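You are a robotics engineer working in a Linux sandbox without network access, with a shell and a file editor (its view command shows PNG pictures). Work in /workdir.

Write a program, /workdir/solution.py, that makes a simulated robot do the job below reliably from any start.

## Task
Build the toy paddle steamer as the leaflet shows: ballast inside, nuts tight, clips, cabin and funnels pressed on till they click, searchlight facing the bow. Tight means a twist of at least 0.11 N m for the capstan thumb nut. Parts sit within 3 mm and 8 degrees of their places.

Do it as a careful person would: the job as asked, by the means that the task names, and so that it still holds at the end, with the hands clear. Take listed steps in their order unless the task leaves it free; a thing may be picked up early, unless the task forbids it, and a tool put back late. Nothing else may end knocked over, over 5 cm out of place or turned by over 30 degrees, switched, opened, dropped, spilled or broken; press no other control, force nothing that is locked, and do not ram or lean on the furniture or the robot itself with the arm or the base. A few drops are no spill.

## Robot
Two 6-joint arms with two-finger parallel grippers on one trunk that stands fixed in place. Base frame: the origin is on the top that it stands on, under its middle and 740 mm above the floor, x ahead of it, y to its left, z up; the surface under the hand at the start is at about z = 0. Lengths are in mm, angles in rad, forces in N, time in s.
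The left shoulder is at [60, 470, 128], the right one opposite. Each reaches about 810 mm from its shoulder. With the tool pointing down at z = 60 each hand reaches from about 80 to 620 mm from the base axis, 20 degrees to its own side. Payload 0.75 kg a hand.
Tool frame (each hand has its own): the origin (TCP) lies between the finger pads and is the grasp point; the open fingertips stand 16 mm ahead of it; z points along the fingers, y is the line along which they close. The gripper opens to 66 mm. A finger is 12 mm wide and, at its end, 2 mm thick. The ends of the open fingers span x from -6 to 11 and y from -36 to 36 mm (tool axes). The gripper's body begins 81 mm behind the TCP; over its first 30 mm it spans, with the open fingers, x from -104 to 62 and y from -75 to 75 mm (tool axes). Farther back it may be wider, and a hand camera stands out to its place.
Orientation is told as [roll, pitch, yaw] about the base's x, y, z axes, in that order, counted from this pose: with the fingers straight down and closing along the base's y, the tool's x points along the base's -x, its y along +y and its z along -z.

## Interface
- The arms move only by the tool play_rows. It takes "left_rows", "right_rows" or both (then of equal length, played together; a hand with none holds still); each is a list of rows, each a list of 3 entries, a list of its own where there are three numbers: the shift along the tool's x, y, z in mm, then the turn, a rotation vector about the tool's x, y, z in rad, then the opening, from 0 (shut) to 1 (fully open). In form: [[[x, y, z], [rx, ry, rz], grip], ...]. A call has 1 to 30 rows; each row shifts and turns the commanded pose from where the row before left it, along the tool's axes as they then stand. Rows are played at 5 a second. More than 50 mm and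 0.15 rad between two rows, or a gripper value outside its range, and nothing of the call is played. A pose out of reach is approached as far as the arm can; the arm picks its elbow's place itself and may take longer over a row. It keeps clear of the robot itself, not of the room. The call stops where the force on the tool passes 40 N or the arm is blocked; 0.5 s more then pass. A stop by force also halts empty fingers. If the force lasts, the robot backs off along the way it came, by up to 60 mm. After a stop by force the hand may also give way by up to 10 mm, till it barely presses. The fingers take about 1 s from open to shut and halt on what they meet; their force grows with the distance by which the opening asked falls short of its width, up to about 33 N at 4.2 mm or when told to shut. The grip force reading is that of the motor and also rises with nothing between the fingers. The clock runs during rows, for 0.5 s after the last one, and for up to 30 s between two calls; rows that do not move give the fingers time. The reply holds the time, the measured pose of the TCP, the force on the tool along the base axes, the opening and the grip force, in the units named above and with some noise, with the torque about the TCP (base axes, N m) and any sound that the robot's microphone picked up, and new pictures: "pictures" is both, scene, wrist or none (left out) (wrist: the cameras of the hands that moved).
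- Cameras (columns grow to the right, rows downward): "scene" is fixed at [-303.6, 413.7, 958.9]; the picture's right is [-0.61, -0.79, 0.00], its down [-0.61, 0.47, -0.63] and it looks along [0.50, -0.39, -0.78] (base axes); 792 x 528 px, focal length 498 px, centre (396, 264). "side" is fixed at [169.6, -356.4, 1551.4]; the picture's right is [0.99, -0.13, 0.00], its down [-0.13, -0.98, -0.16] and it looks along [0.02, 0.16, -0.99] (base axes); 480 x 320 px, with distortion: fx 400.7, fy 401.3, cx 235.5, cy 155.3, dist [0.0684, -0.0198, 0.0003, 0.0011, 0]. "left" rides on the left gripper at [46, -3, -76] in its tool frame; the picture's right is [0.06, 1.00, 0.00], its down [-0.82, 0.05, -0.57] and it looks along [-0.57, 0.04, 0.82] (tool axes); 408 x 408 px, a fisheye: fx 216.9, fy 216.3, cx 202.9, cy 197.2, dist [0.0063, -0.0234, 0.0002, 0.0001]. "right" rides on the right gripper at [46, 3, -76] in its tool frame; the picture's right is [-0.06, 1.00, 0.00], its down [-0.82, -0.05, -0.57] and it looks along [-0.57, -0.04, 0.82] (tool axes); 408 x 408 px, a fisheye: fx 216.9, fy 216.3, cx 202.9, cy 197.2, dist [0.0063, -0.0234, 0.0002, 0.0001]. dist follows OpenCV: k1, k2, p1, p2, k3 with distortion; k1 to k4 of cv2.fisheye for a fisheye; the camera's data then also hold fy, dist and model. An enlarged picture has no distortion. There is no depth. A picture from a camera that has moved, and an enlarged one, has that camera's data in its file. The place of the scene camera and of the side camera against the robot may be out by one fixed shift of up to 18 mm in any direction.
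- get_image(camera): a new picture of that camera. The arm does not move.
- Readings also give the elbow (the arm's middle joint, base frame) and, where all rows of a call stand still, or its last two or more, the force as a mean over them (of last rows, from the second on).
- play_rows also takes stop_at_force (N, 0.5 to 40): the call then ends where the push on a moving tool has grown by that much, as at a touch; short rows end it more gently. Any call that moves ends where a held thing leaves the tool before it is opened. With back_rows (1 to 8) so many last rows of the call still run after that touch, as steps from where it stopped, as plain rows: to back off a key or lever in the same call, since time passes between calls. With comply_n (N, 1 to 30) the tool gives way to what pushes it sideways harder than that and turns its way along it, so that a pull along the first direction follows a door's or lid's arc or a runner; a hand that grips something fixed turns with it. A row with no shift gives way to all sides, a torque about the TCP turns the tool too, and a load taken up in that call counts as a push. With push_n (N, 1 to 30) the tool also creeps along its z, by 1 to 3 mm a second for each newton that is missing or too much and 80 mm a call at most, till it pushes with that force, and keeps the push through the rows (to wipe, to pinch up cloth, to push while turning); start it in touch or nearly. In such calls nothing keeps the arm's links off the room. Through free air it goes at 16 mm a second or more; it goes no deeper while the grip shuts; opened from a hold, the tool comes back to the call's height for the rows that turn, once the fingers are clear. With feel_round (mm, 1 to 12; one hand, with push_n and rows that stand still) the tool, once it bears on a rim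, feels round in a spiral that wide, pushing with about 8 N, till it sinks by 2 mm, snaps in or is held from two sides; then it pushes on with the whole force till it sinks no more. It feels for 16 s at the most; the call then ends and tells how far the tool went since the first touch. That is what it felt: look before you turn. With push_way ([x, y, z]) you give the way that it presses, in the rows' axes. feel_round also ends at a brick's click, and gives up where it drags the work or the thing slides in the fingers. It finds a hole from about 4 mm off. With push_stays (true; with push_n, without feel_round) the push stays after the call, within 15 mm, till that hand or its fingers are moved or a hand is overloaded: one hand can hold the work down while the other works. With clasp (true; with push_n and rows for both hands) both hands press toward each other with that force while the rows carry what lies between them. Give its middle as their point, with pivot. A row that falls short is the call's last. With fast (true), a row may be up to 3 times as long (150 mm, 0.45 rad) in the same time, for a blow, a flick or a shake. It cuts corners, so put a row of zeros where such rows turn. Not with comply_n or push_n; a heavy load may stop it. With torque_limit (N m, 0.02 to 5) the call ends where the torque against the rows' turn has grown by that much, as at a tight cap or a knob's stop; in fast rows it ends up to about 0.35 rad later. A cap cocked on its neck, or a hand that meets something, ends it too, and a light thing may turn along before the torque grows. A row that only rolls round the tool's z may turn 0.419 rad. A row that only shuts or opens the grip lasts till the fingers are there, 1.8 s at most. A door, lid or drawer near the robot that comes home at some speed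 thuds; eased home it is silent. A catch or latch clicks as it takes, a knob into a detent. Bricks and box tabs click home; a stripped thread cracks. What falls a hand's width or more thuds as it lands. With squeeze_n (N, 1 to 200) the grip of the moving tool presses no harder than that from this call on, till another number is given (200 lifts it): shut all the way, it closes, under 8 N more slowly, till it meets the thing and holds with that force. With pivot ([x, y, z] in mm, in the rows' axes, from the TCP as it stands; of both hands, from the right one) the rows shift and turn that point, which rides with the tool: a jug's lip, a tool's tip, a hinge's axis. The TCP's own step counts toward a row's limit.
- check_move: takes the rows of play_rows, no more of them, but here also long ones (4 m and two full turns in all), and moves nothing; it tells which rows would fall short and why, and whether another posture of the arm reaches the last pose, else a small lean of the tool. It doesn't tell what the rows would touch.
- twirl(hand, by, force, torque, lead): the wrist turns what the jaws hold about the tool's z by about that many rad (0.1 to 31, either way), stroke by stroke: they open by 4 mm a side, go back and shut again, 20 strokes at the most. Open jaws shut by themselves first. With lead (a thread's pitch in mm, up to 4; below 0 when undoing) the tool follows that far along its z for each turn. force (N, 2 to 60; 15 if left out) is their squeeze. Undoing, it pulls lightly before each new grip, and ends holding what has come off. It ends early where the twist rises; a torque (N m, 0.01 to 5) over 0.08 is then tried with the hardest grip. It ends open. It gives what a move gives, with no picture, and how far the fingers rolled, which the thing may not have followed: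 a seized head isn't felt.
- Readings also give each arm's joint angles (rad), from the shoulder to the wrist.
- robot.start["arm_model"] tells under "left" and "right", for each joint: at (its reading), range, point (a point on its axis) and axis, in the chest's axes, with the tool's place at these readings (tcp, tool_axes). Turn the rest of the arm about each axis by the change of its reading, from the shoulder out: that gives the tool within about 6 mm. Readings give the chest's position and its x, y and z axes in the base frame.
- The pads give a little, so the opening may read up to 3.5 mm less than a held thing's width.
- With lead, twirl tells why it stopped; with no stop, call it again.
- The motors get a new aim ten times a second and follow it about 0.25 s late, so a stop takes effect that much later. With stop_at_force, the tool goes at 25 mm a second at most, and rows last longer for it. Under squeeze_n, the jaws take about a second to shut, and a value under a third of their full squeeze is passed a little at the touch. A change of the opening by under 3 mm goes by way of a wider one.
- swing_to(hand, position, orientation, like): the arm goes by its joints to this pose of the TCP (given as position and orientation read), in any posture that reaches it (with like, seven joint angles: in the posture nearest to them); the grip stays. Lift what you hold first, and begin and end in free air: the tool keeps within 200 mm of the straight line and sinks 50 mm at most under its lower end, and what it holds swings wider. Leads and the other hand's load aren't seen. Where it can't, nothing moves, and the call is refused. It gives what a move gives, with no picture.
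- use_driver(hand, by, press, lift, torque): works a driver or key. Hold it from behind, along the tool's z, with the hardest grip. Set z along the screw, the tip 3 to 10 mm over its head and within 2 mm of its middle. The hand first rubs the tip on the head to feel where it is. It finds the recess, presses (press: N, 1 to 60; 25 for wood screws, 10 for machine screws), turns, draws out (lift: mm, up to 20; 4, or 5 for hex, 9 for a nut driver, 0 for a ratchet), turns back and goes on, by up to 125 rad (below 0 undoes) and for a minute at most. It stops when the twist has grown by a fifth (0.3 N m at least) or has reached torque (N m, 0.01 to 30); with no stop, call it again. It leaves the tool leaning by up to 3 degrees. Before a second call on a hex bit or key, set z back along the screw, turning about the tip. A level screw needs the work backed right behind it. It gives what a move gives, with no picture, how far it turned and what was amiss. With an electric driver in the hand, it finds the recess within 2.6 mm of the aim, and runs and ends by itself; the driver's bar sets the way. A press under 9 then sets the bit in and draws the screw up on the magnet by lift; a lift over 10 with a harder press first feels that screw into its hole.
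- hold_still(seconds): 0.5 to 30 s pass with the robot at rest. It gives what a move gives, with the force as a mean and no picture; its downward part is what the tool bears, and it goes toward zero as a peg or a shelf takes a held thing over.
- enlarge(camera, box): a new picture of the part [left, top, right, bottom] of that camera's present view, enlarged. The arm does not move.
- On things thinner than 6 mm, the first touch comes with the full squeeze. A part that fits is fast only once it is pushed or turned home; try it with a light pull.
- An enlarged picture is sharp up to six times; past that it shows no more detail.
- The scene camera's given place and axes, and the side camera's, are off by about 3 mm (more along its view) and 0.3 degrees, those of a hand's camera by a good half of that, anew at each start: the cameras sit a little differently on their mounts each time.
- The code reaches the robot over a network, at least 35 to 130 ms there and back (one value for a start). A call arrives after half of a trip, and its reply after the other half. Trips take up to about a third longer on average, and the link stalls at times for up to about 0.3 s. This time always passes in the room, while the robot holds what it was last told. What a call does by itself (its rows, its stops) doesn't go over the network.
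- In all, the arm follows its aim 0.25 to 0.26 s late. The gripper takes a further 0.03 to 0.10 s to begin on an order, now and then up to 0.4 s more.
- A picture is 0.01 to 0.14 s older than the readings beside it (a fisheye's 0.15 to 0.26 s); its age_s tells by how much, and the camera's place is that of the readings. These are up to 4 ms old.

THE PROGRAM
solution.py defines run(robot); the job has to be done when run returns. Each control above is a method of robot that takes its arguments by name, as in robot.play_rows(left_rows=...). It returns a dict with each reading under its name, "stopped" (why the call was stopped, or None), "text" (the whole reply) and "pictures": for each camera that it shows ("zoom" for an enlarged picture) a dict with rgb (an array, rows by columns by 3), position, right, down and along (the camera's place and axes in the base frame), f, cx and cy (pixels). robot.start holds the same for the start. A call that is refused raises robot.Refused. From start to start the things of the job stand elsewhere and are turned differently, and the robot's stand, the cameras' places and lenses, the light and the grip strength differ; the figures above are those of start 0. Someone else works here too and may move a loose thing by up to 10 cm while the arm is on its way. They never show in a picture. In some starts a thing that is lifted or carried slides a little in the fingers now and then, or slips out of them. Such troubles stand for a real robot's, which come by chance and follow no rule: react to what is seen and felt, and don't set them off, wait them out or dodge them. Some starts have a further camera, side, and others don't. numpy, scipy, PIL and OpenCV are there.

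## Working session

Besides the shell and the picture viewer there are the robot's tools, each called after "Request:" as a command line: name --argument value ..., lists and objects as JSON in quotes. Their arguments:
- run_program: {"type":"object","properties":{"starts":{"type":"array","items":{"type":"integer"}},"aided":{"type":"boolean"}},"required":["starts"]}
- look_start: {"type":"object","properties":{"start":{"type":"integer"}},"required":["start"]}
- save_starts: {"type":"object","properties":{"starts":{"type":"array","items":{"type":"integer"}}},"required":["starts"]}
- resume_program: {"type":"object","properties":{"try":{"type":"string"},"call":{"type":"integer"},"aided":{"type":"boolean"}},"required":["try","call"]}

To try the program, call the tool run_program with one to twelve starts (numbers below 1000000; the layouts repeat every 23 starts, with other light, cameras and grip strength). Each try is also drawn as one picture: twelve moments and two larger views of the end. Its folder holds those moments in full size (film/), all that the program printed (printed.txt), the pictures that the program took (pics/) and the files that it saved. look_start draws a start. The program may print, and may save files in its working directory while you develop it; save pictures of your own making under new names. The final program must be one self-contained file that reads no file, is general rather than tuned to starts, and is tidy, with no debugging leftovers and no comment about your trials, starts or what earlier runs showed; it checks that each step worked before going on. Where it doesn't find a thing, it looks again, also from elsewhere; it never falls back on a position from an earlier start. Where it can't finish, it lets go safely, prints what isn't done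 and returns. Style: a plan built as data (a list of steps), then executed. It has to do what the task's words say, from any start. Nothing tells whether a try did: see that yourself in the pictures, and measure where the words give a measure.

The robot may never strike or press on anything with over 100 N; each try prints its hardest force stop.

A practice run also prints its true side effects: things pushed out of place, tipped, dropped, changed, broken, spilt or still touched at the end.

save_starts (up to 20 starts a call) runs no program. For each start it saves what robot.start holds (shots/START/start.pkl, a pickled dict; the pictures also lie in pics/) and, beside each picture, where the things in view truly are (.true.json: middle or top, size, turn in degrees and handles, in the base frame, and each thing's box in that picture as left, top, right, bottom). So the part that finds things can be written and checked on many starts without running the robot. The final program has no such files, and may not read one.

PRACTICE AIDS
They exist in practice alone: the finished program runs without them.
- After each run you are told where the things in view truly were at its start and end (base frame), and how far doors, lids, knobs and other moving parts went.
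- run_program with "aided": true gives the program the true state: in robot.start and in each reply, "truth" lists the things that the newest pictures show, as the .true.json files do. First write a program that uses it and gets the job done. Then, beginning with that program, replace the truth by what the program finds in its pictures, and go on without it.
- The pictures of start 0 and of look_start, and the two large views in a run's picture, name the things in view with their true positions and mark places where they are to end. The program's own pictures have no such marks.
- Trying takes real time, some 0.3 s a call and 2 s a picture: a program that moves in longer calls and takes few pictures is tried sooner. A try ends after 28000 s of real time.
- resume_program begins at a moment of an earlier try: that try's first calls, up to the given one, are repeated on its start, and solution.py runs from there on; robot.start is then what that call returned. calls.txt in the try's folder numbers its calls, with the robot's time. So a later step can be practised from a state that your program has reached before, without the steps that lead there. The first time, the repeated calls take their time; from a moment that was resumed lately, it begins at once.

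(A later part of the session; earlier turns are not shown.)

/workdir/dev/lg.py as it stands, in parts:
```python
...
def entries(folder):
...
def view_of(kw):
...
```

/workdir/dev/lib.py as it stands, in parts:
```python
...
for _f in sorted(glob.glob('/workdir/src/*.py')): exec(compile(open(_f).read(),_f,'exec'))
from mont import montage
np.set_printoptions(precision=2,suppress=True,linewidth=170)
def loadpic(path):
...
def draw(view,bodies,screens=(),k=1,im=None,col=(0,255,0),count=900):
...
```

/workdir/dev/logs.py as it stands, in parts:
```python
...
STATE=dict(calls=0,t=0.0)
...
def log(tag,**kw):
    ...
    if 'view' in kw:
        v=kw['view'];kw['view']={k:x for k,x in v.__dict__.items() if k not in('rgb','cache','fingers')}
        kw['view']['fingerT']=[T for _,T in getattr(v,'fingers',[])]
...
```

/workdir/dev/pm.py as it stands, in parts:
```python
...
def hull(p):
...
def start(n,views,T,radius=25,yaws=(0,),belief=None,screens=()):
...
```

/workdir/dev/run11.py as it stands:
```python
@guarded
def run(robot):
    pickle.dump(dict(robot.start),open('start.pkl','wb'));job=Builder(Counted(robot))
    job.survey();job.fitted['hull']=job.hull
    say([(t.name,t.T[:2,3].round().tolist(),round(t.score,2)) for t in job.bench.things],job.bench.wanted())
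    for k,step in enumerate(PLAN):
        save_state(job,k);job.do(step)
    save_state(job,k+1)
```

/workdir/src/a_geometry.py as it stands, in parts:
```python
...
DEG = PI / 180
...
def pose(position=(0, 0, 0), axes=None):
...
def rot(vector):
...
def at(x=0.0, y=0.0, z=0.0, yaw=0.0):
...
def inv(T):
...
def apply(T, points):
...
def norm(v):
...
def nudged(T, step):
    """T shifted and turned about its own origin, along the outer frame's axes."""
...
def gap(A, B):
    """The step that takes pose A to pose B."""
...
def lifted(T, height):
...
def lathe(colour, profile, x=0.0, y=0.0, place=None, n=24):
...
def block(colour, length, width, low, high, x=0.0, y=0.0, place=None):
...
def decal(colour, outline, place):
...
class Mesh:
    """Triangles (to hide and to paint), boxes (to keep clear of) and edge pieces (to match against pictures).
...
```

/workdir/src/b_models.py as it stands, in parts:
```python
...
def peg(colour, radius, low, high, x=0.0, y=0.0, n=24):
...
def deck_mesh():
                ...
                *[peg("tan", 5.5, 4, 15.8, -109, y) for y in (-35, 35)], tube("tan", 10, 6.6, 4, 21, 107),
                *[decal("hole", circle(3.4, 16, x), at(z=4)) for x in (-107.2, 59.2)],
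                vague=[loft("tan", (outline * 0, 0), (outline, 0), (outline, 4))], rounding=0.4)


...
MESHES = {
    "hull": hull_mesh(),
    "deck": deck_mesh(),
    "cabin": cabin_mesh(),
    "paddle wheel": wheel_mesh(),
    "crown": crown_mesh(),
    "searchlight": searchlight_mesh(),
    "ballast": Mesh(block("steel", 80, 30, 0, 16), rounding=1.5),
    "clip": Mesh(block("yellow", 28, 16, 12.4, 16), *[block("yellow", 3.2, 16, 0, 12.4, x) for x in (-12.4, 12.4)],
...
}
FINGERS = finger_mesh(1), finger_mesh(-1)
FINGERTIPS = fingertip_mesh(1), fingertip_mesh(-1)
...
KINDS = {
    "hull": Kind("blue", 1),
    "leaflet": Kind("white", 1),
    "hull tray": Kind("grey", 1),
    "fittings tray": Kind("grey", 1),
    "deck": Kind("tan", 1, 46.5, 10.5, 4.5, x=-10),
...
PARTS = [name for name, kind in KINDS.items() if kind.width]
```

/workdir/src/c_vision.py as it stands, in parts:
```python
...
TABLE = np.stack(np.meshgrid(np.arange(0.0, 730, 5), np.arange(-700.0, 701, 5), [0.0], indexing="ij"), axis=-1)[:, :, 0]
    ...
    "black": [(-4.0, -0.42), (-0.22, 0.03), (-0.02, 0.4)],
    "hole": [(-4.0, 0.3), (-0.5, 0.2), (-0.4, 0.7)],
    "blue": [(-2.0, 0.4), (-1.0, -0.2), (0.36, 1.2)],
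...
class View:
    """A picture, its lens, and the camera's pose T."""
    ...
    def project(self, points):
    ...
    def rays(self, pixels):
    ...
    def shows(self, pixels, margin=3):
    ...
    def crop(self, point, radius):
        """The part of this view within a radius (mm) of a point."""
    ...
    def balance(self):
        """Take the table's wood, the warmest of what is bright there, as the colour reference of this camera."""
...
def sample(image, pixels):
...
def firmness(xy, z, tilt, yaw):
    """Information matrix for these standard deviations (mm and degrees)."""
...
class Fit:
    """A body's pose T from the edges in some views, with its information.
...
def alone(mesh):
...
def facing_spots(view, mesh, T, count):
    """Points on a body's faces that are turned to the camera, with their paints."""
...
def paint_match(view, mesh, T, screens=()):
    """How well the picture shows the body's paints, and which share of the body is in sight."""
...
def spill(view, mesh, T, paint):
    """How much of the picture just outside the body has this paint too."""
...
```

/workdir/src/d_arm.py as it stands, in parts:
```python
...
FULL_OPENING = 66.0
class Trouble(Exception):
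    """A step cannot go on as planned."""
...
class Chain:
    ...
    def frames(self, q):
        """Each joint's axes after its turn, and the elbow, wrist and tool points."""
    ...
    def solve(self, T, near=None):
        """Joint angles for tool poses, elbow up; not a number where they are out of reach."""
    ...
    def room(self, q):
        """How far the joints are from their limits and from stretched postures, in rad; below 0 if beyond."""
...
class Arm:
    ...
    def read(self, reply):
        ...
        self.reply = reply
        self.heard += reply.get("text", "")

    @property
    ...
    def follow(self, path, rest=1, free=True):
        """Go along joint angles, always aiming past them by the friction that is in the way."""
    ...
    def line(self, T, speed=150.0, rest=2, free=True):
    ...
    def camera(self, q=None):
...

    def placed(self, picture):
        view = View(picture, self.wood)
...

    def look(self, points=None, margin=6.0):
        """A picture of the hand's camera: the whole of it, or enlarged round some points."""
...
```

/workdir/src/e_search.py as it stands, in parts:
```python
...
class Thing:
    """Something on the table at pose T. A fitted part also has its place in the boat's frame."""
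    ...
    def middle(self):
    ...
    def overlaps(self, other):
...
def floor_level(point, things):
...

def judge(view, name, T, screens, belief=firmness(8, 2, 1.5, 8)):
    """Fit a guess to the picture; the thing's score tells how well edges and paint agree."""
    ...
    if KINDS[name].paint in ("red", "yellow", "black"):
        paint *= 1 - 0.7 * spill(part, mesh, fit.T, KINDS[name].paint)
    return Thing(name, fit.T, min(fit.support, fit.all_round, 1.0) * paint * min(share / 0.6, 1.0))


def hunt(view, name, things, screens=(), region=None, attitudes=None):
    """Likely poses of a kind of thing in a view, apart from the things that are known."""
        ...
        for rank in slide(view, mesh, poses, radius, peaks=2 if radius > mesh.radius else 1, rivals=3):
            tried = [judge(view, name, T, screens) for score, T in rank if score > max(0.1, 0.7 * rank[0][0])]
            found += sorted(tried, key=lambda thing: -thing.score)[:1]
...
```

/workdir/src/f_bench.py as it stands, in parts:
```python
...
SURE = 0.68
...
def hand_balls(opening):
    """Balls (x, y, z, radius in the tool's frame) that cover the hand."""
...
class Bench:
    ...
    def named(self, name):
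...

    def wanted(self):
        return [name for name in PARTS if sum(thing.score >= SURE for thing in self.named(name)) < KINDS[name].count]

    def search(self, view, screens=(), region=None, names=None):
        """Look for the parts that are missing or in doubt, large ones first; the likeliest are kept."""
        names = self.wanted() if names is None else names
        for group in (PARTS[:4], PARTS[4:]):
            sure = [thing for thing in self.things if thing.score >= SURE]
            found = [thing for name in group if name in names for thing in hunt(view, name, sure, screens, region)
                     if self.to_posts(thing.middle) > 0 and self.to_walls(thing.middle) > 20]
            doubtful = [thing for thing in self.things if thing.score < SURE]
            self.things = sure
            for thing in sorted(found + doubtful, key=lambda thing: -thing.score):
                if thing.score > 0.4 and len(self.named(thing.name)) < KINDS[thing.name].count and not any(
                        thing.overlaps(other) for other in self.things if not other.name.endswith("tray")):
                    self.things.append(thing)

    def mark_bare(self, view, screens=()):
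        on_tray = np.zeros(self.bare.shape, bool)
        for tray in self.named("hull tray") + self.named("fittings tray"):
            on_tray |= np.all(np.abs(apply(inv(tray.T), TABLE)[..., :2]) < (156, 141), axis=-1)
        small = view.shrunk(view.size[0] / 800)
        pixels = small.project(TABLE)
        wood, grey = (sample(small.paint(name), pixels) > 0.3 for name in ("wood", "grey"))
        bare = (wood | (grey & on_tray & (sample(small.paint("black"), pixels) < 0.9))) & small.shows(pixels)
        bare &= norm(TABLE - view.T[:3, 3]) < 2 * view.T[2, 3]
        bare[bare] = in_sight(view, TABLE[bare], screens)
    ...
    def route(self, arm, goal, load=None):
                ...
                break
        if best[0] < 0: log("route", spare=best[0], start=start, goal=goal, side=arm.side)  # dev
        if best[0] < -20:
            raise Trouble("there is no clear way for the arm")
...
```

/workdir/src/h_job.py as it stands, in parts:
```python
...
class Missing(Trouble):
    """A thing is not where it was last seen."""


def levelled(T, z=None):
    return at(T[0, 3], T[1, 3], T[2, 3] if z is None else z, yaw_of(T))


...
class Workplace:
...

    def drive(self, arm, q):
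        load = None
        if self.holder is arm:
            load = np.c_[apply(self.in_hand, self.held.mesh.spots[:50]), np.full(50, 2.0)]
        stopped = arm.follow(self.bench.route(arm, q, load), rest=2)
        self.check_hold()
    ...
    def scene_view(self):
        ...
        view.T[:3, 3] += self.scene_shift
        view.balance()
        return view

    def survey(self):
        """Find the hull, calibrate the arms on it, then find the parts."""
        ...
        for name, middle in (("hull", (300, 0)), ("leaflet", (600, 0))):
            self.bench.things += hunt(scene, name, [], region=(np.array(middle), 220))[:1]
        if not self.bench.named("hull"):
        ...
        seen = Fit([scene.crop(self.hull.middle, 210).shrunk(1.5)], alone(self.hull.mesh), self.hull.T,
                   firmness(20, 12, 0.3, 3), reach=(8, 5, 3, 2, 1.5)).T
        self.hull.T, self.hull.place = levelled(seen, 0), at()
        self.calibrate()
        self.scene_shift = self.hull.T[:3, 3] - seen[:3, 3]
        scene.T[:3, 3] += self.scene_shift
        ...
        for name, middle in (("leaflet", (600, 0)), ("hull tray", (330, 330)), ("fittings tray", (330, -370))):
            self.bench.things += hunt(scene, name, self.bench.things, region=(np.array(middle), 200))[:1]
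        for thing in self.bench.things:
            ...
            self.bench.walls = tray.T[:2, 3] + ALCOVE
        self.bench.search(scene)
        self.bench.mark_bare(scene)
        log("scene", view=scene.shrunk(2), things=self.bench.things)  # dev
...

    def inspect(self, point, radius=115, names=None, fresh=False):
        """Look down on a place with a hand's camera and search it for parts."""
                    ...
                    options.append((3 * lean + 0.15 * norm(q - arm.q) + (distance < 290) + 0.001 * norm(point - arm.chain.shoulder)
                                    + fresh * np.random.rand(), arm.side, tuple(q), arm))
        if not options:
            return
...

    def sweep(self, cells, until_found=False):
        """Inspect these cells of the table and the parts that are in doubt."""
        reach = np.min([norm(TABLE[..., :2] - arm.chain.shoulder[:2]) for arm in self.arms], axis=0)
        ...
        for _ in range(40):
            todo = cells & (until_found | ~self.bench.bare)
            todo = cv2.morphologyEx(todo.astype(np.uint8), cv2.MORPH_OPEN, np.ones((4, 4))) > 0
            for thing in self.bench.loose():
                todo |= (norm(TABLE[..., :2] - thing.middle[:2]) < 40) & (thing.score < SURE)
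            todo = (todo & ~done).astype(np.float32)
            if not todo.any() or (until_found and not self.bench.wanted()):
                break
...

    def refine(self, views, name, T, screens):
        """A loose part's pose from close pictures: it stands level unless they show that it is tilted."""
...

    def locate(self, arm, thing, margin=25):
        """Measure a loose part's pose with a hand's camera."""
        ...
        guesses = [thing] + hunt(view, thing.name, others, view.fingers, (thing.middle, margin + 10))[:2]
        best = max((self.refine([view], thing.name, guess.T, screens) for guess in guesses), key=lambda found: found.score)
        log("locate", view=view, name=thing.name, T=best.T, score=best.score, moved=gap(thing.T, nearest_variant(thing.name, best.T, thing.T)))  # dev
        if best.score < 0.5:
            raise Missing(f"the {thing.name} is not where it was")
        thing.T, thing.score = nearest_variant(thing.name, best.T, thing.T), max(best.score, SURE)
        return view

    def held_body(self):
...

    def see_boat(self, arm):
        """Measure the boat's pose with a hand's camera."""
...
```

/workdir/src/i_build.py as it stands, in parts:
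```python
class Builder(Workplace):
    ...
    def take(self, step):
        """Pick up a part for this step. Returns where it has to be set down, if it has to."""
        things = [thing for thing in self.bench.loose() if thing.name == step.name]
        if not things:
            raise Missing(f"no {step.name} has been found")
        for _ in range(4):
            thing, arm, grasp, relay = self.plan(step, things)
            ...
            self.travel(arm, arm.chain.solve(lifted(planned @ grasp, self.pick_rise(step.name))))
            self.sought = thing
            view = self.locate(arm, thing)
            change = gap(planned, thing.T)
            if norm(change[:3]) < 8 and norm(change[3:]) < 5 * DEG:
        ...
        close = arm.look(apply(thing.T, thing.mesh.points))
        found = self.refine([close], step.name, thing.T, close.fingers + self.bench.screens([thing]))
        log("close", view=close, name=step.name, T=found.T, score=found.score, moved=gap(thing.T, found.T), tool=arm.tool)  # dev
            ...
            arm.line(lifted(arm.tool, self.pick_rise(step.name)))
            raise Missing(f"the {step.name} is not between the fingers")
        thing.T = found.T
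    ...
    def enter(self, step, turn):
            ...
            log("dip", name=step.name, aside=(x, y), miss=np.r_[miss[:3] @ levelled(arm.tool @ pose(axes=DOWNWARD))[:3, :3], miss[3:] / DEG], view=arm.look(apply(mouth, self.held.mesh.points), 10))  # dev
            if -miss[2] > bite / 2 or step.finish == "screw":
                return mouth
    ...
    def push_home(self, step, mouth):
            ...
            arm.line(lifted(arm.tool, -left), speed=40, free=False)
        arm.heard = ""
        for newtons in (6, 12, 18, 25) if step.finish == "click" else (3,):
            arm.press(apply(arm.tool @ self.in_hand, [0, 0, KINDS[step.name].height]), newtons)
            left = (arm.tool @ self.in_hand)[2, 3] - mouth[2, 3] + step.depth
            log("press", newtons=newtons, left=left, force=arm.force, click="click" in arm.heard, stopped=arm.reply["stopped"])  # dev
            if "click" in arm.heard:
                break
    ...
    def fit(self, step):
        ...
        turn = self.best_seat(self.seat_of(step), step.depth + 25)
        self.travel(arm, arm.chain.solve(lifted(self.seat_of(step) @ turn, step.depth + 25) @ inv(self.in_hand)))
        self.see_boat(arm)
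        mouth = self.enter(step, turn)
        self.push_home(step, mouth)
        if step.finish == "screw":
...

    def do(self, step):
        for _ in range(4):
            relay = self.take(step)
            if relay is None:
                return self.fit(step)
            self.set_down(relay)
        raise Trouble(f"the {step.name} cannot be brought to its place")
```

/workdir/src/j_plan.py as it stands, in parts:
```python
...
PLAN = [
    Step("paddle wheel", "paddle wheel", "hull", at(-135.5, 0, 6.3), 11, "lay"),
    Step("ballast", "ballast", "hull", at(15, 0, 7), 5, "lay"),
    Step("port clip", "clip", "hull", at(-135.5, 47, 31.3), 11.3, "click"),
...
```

View /workdir/pics/m.png

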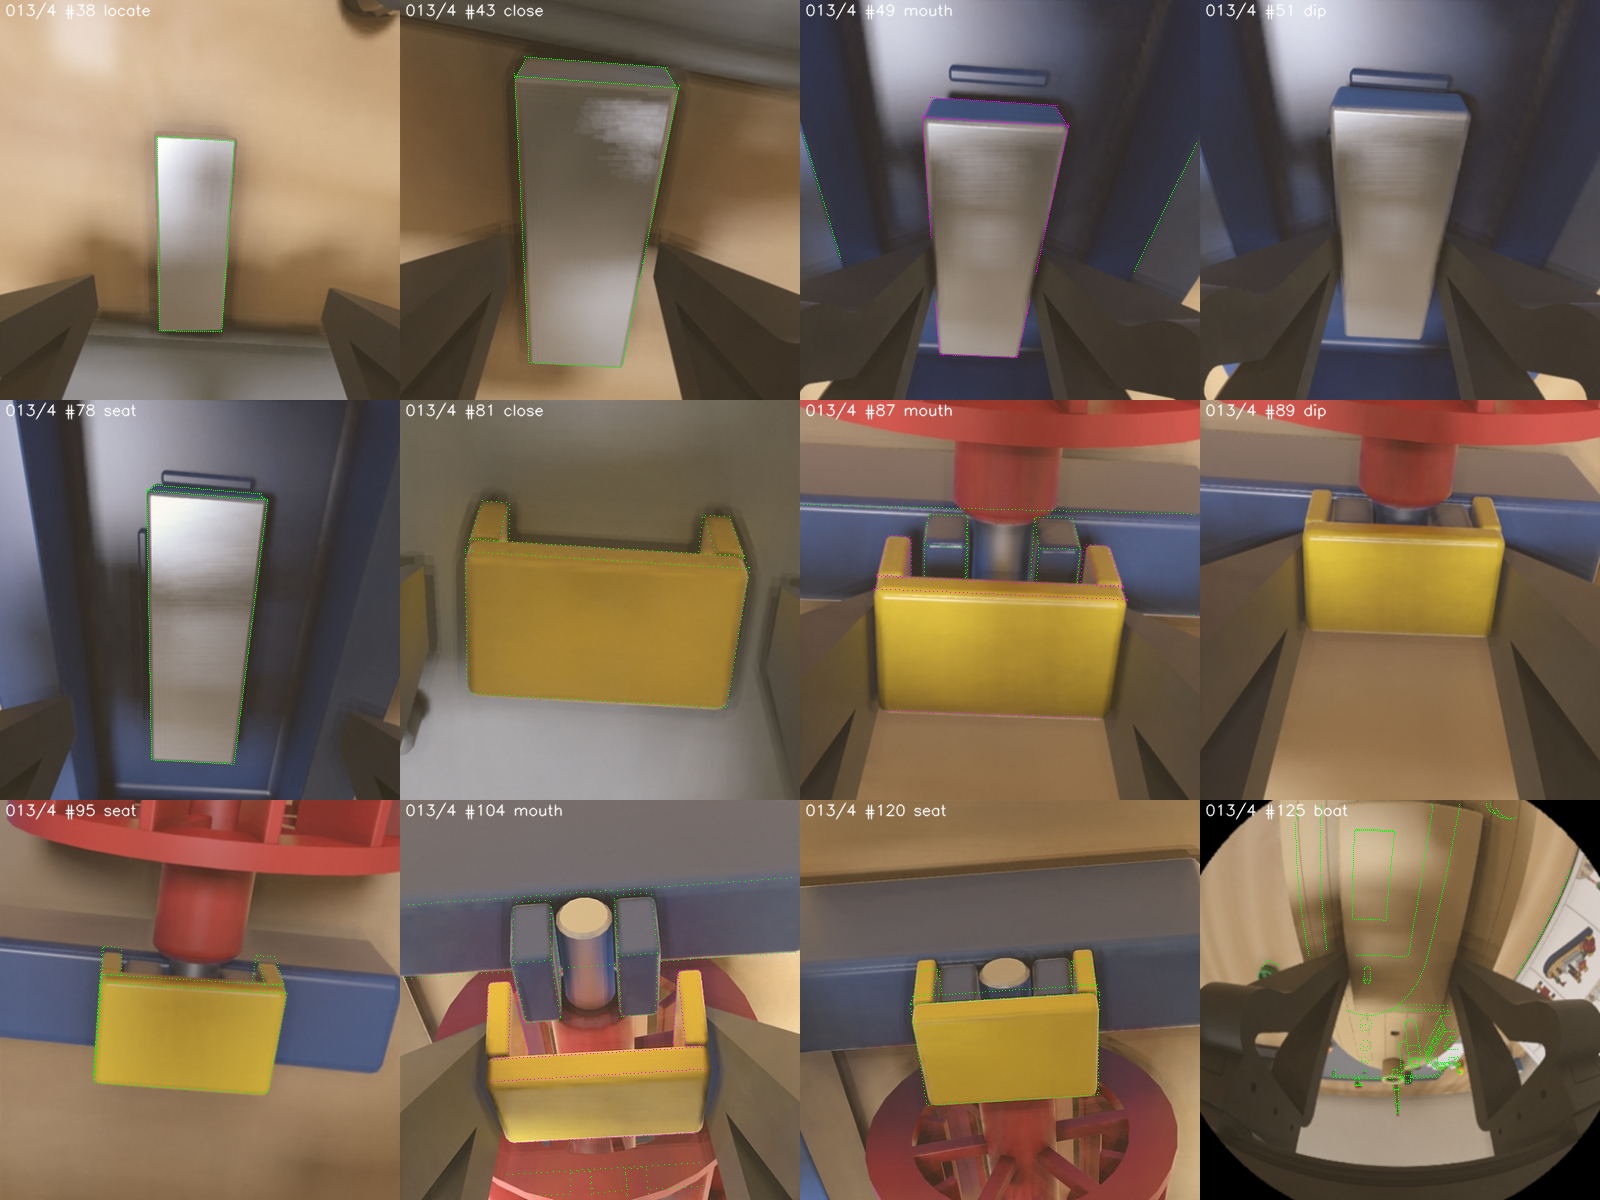

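```bash
cd /workdir; cat > /tmp/w.py <<'E'
exec(open('/workdir/dev/lg.py').read())
sel=[]
for f in ('013_start0','013_start1'):
    last=None
    for i,(tag,kw) in enumerate(entries(f)):
        if tag in('scene','inspect'):
            b=[(T[:3,3].round().tolist(),round(s,2)) for n,T,s in kw['things'] if n=='ballast']
            if b!=last: print(f,i,tag,b)
            last=b
    print([(n,round(s,2)) for n,T,s in [kw for t,kw in entries(f) if t=='inspect'][-1]['things'] if s<.75])
E
python3 /tmp/w.py
```

```text
013_start0 11 scene [([626.0, 412.0, 2.0], 0.71)]
[('roof', 0.73), ('basket', 0.72), ('searchlight', 0.71), ('ballast', 0.71), ('nut', 0.69), ('paddle wheel', 0.67), ('wheelhouse', 0.59)]
013_start1 11 scene [([686.0, -443.0, -2.0], 0.56)]
013_start1 15 inspect [([666.0, -402.0, -11.0], 0.66)]
[('mast', 0.74), ('wheelhouse', 0.7), ('basket', 0.7), ('paddle wheel', 0.68), ('ballast', 0.66)]
```

```bash
cd /workdir; cat > /tmp/w.py <<'E'
exec(open('/workdir/dev/lg.py').read())
ims=[]
for f,i,p,true in (('013_start0',11,(626,412,8),None),('013_start0',11,(410,42,8),124),('013_start1',11,(686,-443,8),None),('013_start1',15,(666,-402,0),None),('013_start1',11,(264,302,12),160)):
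    kw=entries(f)[i][1];v=view_of(kw);c=v.crop(np.array(p,float),70);k=320/c.size[0]
    T=[T for n,T,s in kw['things'] if n=='ballast'][0] if true is None else at(p[0],p[1],p[2]-8,true*DEG)
    im=draw(c,[(MESHES['ballast'],T)],k=k,count=150);ims.append(cv2.resize(im,(320,320)))
    t=judge(v,'ballast',T,[]);fit=Fit([c],alone(t.mesh),t.T,firmness(8,2,1.5,8),reach=(2,1))
    pts,_=facing_spots(v,t.mesh,t.T,60)
    print(f,round(t.score,2),round(fit.support,2),round(fit.all_round,2),paint_match(v,t.mesh,t.T),np.percentile(sample(v.colours,v.project(pts))-v.wood,[10,50,90],axis=0).T.round(2).tolist())
cv2.imwrite('pics/m.png',np.hstack(ims)[...,::-1])
E
python3 /tmp/w.py
```

```text
013_start0 0.74 0.78 0.81 (0.9421287775039673, 1.0) [[-0.94, -0.76, -0.48], [-0.13, -0.08, -0.06], [0.05, 0.12, 0.21]]
013_start0 0.62 0.92 0.83 (0.7425693273544312, 1.0) [[-0.35, -0.1, -0.08], [-0.1, -0.08, 0.02], [-0.01, 0.18, 0.21]]
013_start1 0.56 0.68 0.72 (0.8321946263313293, 1.0) [[-0.14, 0.2, 0.34], [-0.34, -0.15, -0.09], [0.19, 0.25, 0.26]]
013_start1 0.71 0.81 0.76 (0.9552130699157715, 1.0) [[-0.13, 0.07, 0.19], [-0.15, -0.13, -0.07], [0.13, 0.21, 0.24]]
013_start1 0.11 0.13 0.14 (1.0, 1.0) [[-0.25, -0.04, 0.01], [-0.14, -0.14, -0.12], [0.23, 0.27, 0.27]]
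```

View /workdir/pics/m.png

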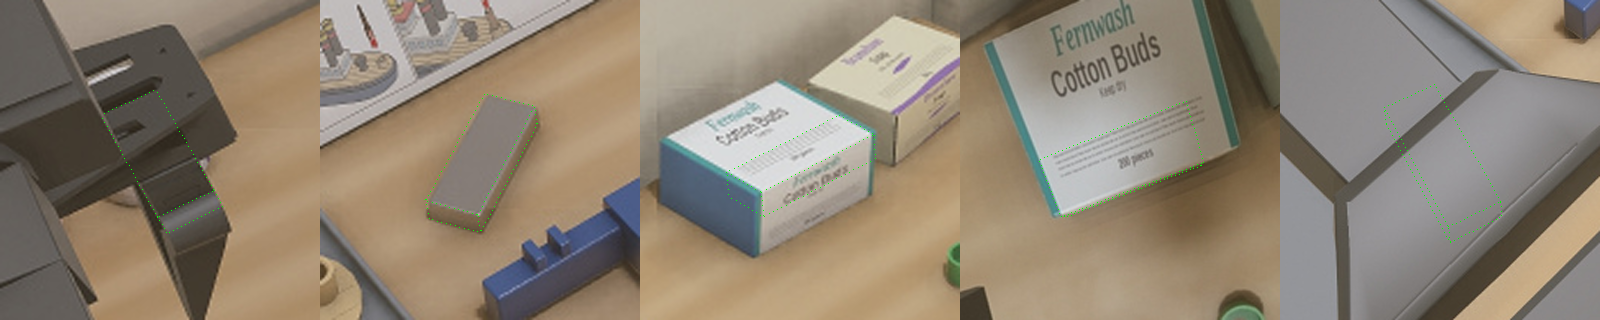

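```bash
cd /workdir; cat > /tmp/w.py <<'E'
exec(open('/workdir/dev/lib.py').read())
for k,px in ((0,[(463,365),(500,320),(625,215),(660,130),(668,97),(620,95),(570,110),(680,55)]),(16,[(573,377),(620,290),(770,50)])):
    v=View(pickle.load(open(f'shots/{k}/start.pkl','rb'))['pictures']['scene']);r=v.rays(px);e=v.T[:3,3]
    print(k,(e+r*(-e[1]/r[:,1:2])).round().tolist())
E
python3 /tmp/w.py
```

```text
0 [[2.0, 0.0, 14.0], [-52.0, 0.0, 255.0], [-159.0, -0.0, 588.0], [-152.0, 0.0, 690.0], [-146.0, 0.0, 720.0], [-105.0, -0.0, 701.0], [-60.0, 0.0, 662.0], [-140.0, 0.0, 755.0]]
16 [[1.0, 0.0, 27.0], [-37.0, 0.0, 208.0], [-122.0, 0.0, 533.0]]
```

```bash
cd /workdir; python3 - <<'E'
p='src/b_models.py';s=open(p).read()
s=s.replace('''"ballast": Mesh(block("steel", 80''','''"ballast": Mesh(block(["steel", "any", "steel"], 80''')
s=s.replace('decal("hole"','decal("any"')
s=s.replace('''FINGERS = finger_mesh''','''POLE = Mesh(peg("black", 54, 0, 100, n=12), block("black", 170, 180, 630, 770, -115),
            lathe("black", [(28, 0), (28, 660), (0, 660)], place=pose((0, 0, 50), rot([0, -15 * DEG, 0])), n=12))
LINKS = [Mesh(peg("black", 115, -128, -100, n=12), peg("black", 85, -100, 50, n=12)), Mesh(block("black", 125, 125, -30, 330, -25)),
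         Mesh(block("black", 95, 115, -30, 340)), Mesh(block("black", 190, 165, -230, -72, -18), block("black", 70, 140, -72, 20))]
FINGERS = finger_mesh''')
open(p,'w').write(s)
p='src/c_vision.py';s=open(p).read()
s=s.replace('"hole": [','"any": [')
open(p,'w').write(s)
p='src/d_arm.py';s=open(p).read()
s=s.replace('''    def placed(self, picture):''','''    def links(self):
        """Rough bodies of the whole arm, which hide the table from the fixed camera."""
        axes, elbow, _, tip = self.chain.frames(self.q)
        origins = self.chain.shoulder, self.chain.shoulder, elbow, tip
        return [(mesh, pose(origin, axes[k])) for mesh, origin, k in zip(LINKS, origins, (0, 1, 2, 5))]

    def placed(self, picture):''')
s=s.replace('''        self.heard += reply.get("text", "")
''','''        self.heard += "".join(line for line in reply.get("text", "").splitlines() if line.startswith("heard"))
        trace(self)  # dev
''')
open(p,'w').write(s)

p='src/e_search.py';s=open(p).read()
s=s.replace('''def judge(view, name, T, screens, belief=firmness(8, 2, 1.5, 8)):''','''def judge(view, name, T, screens, floor, belief=firmness(8, 2, 1.5, 8)):''')
s=s.replace('''        paint *= 1 - 0.7 * spill(part, mesh, fit.T, KINDS[name].paint)
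''','''        paint *= 1 - 0.7 * spill(part, mesh, fit.T, KINDS[name].paint)
    if name == "ballast":
        paint *= min(0.3 + spill(part, mesh, fit.T, "wood or grey" if floor else "wood"), 1.0)
''')
s=s.replace("tried = [judge(view, name, T, screens) for score, T in rank if score > max(0.1, 0.7 * rank[0][0])]","""tried = [judge(view, name, T, screens, floor_level(T[:3, 3], things))
                     for score, T in rank if score > max(0.1, 0.7 * rank[0][0])]""")
open(p,'w').write(s)

p='src/f_bench.py';s=open(p).read()
a=s.index('    def wanted(self):');b=s.index('    def mark_bare')
s=s[:a]+'''    def wanted(self):
        return [name for name in PARTS if sum(thing.score >= SURE for thing in self.named(name)) < KINDS[name].count]

    def likeliest(self, name):
        """The loose parts of a kind, without the rivals that are left over."""
        ranked = sorted(self.named(name), key=lambda thing: (thing.place is None, -thing.score))
        return [thing for thing in ranked[:KINDS[name].count] if thing.place is None]

    def search(self, view, screens=(), region=None, names=None):
        """Look for the parts that are missing or in doubt, large ones first; the likeliest and one rival are kept."""
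        names = self.wanted() if names is None else names
        for group in (PARTS[:4], PARTS[4:]):
            sure = [thing for thing in self.things if thing.score >= SURE]
            found = [thing for name in group if name in names for thing in hunt(view, name, sure, screens, region)
                     if self.to_posts(thing.middle) > 0 and self.to_walls(thing.middle) > 20]
            doubtful = [thing for thing in self.things if thing.score < SURE]
            self.things = sure
            for thing in sorted(found + doubtful, key=lambda thing: -thing.score):
                kin = self.named(thing.name)
                needed = len(kin) < KINDS[thing.name].count
                rival = len(kin) == KINDS[thing.name].count and thing.score > max(0.55, min(other.score for other in kin) - 0.15)
                if thing.score > 0.4 and (needed or rival) and not any(
                        thing.overlaps(other) for other in self.things if not other.name.endswith("tray")):
                    self.things.append(thing)

'''+s[b:]
open(p,'w').write(s)

p='src/h_job.py';s=open(p).read()
s=s.replace('''        view.balance()
        return view

    def survey''','''        view.robot = [(POLE, at())] + [link for arm in self.arms for link in arm.links()]
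        view.balance()
        return view

    def survey''')
s=s.replace('''hunt(scene, name, [], region''','''hunt(scene, name, [], scene.robot, region''').replace('''hunt(scene, name, self.bench.things, region''','''hunt(scene, name, self.bench.things, scene.robot, region''')
s=s.replace('''                   firmness(20, 12, 0.3, 3), reach''','''                   firmness(20, 12, 0.3, 3), screens=scene.robot, reach''')
s=s.replace('''        self.bench.search(scene)
        self.bench.mark_bare(scene)''','''        self.bench.search(scene, scene.robot)
        self.bench.mark_bare(scene, scene.robot)''')
s=s.replace("names=None, fresh=False):","names=None):").replace('''
                                    + fresh * np.random.rand(), arm.side''',''',
                                    arm.side''')
a=s.index('    def refine(self');b=s.index('    def locate(self')
s=s[:a]+'''    def refine(self, view, name, T, screens):
        """A loose part's pose from a close picture: it stands level on its floor unless the picture shows otherwise."""
        mesh, reach = MESHES[name], (4, 2.5, 1.5, 0.8, 0.5)
        floor = floor_level(T[:3, 3], self.bench.things)
        perched = KINDS[name].perch and T[2, 3] > floor + KINDS[name].perch / 2
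        fit = Fit([view], alone(mesh), T, firmness(10, 0.8, 0.4, 10), levelled(T, floor + perched * KINDS[name].perch), screens, reach)
        if fit.support < 0.9:
            free = Fit([view], alone(mesh), T, firmness(10, 3, 8, 10), screens=screens, reach=reach)
            if free.support > fit.support + 0.08 and apply(free.T, mesh.points)[:, 2].min() > floor - 4:
                fit = free
        paint, _ = paint_match(view, mesh, fit.T, screens)
        return Thing(name, fit.T, min(fit.support, fit.all_round, 1.0) * (0.4 + 0.6 * paint))

'''+s[b:]
s=s.replace("self.refine([view], thing.name","self.refine(view, thing.name")
s=s.replace('''            raise Missing(f"the {thing.name} is not where it was")
        thing.T, thing.score = nearest_variant(thing.name, best.T, thing.T), max(best.score, SURE)
        return view
''','''            raise Missing(thing)
        thing.T, thing.score = nearest_variant(thing.name, best.T, thing.T), max(best.score, thing.score, SURE)

    def find_again(self, name, near=None):
        """Search for a kind of part: near a point, then with the fixed camera, then all over the table."""
        if near is not None:
            self.inspect(near * [1, 1, 0], 135, [name])
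        if name in self.bench.wanted():
            scene = self.scene_view()
            self.bench.search(scene, scene.robot, names=[name])
        if name in self.bench.wanted() and not self.bench.likeliest(name):
            self.sweep(np.ones_like(self.bench.bare), name)
''')
s=s.replace('''    """A thing is not where it was last seen."""
''','''    """A thing is not where it was last seen."""

    def __init__(self, thing):
        super().__init__(f"the {thing.name} is not where it was")
        self.thing = thing
''')
s=s.replace('''    def sweep(self, cells, until_found=False):
        """Inspect these cells of the table and the parts that are in doubt."""''','''    def sweep(self, cells, until_found=None):
        """Inspect those of these cells that were not seen bare and the parts in doubt, or all until a part is found."""''')
s=s.replace("todo = cells & (until_found | ~self.bench.bare)","todo = cells if until_found else cells & ~self.bench.bare")
s=s.replace("(until_found and not self.bench.wanted())","(until_found and until_found not in self.bench.wanted())")
s=s.replace('''            for thing in self.bench.loose():
                todo |= (norm(TABLE[..., :2] - thing.middle[:2]) < 40) & (thing.score < SURE)
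''','''            for thing in self.bench.loose():
                todo |= (norm(TABLE[..., :2] - thing.middle[:2]) < 40) & (thing.score < SURE) & (thing.name in self.bench.wanted())
''')
a=s.index('    def see_boat(self')
s=s[:a]+'''    def sight_boat(self, arm):
        """The boat's pose as a hand's camera sees it, or None if too little of it shows."""
        view = arm.look()
        base = [thing for thing in self.bench.things if thing.place is not None and thing.name in ("hull", "deck", "cabin")]
        fit = Fit([view], [(thing.mesh, thing.place) for thing in base], self.hull.T, firmness(8, 2, 0.35, 2), levelled(self.hull.T, 0),
                  view.fingers + self.held_body() + self.bench.screens(base), reach=(5, 3, 2, 1.2, 0.8), count=600)
        log("boat", view=view, T=fit.T, support=fit.support, seen=fit.seen, moved=gap(self.hull.T, fit.T), things=[t for t in self.bench.things if t.place is not None])  # dev
        return fit.T if fit.support > 0.45 and fit.seen > 60 else None

    def see_boat(self, arm):
        T = self.sight_boat(arm)
        if T is None:
            raise Missing(self.hull)
        self.move_boat(T)

    def peek_at_boat(self, arm, over):
        """Measure the boat's pose from both sides of a tool pose from which the held part hides it."""
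        sightings = []
        for side in (1, -1):
            for aside, rise in ((100, 5), (100, 30), (80, 45)):
                T = lifted(over, rise) @ at(y=side * aside)
                q = arm.chain.solve(T)
                if arm.chain.room(q) > 0.05 and self.bench.margins(T, np.r_[hand_balls(FULL_OPENING), self.load()]).min() > 15:
                    self.travel(arm, q)
                    sightings.append(self.sight_boat(arm))
                    break
        sightings = [T for T in sightings if T is not None]
        if not sightings:
            raise Missing(self.hull)
        self.move_boat(nudged(sightings[0], gap(sightings[0], sightings[-1]) / 2))
'''
s=s.replace('''    def drive(self, arm, q):
        load = None
        if self.holder is arm:
            load = np.c_[apply(self.in_hand, self.held.mesh.spots[:50]), np.full(50, 2.0)]
        stopped = arm.follow(self.bench.route(arm, q, load), rest=2)''','''    def load(self):
        """Balls in the tool's frame that cover the held part."""
        return np.c_[apply(self.in_hand, self.held.mesh.spots[:80]), np.full(80, 2.0)]

    def drive(self, arm, q):
        stopped = arm.follow(self.bench.route(arm, q, self.load() if self.holder is arm else None), rest=2)''')
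s=s.replace('''        self.calibrate()
''','''        self.calibrate()
''')
open(p,'w').write(s)

p='src/i_build.py';s=open(p).read()
s=s.replace('''        things = [thing for thing in self.bench.loose() if thing.name == step.name]
        if not things:
            raise Missing(f"no {step.name} has been found")
''','''        if not self.bench.likeliest(step.name):
            self.find_again(step.name)
        things = self.bench.likeliest(step.name)
        if not things:
            raise Trouble(f"no {step.name} has been found")
''')
s=s.replace('''            self.sought = thing
            view = self.locate(arm, thing)
''','''            self.locate(arm, thing)
''')
s=s.replace("self.refine([close], step.name","self.refine(close, step.name")
s=s.replace('''            raise Missing(f"the {step.name} is not between the fingers")''','''            raise Missing(thing)''')
s=s.replace('''        self.travel(arm, arm.chain.solve(lifted(self.seat_of(step) @ turn, step.depth + 25) @ inv(self.in_hand)))
        self.see_boat(arm)
''','''        if step.name == "deck":
            self.peek_at_boat(arm, lifted(self.seat_of(step) @ turn, step.depth + 25) @ inv(self.in_hand))
        self.travel(arm, arm.chain.solve(lifted(self.seat_of(step) @ turn, step.depth + 25) @ inv(self.in_hand)))
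        if step.name != "deck":
            self.see_boat(arm)
''')
s=s.replace("for newtons in (6, 12, 18, 25) if step.finish == \"click\" else (3,):","for newtons in (3, 6, 9, 12) if step.finish == \"click\" else (1.5,):")
s=s.replace('click="click" in arm.heard, stopped=arm.reply["stopped"]','heard=arm.heard').replace('''            if "click" in arm.heard:''','''            if "snap" in arm.heard or "click" in arm.heard or arm.reply["stopped"]:''')
s=s.replace('''        arm.heard = ""
        for newtons''','''        for newtons''').replace('''        mouth = self.enter(step, turn)
''','''        arm.heard = ""
        mouth = self.enter(step, turn)
''')
s=s.replace('''            if -miss[2] > bite / 2 or step.finish == "screw":''','''            if -miss[2] > bite / 2 or step.finish == "screw" or step.name == "ballast":''')
a=s.index('    def do(self, step)')
s=s[:a]+'''    def do(self, step):
        for _ in range(6):
            try:
                relay = self.take(step)
            except Missing as missing:
                self.bench.things.remove(missing.thing)
                if not self.bench.likeliest(step.name):
                    self.find_again(step.name, missing.thing.middle)
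                continue
            if relay is None:
                return self.fit(step)
            self.set_down(relay)
        raise Trouble(f"the {step.name} cannot be brought to its place")
'''
open(p,'w').write(s)
p='src/j_plan.py';s=open(p).read()
s=s.replace('at(15, 0, 7), 5','at(15, 0, 8), 4').replace("at(-135.5, 0, 6.3), 11","at(-135.5, 0, 6.6), 11")
open(p,'w').write(s)
p='dev/logs.py';s=open(p).read()
s=s.replace("if k not in('rgb','cache','fingers')}","if k not in('rgb','cache','fingers','robot')}")
s+='''def trace(a):
    with open('trace.pkl','ab') as f: pickle.dump(dict(c=STATE['calls'],t=STATE['t'],side=a.side,told=a.told,aim=getattr(a,'aim',None),edges=np.array(getattr(a,'edges',0)),force=a.force,torque=a.reply.get(a.side+'_wrist_torque'),width=a.width,tool=a.tool,grasp=a.reply.get(a.side+'_grasp_force')),f)
'''
open(p,'w').write(s)
p='dev/lib.py';s=open(p).read()
s=s.replace("from mont import montage","from mont import montage\nlog=trace=lambda *a,**k:None")
open(p,'w').write(s)
E
python3 dev/build.py dev/logs.py dev/run11.py; python3 dev/p1.py 0; git add -A src dev >/dev/null; git commit -qm "pipeline" ; echo ok
```

```text
2039 lines
0 [275. -75.] -90 6s paddl:l3/10 balla:l1/-10 clip:l0 clip:l17/10 deck:l3/20 life :r0 life :r0 nut:l0 nut:l9/10> nut:r0 cabin:r0 funne:r0 funne:r0 wheel:r0 crown:r0 crown:r0 roof:r1/-10 mast:r0 searc:r0 baske:r0 penna:r0
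okbash: git: command not found
bash: git: command not found
```

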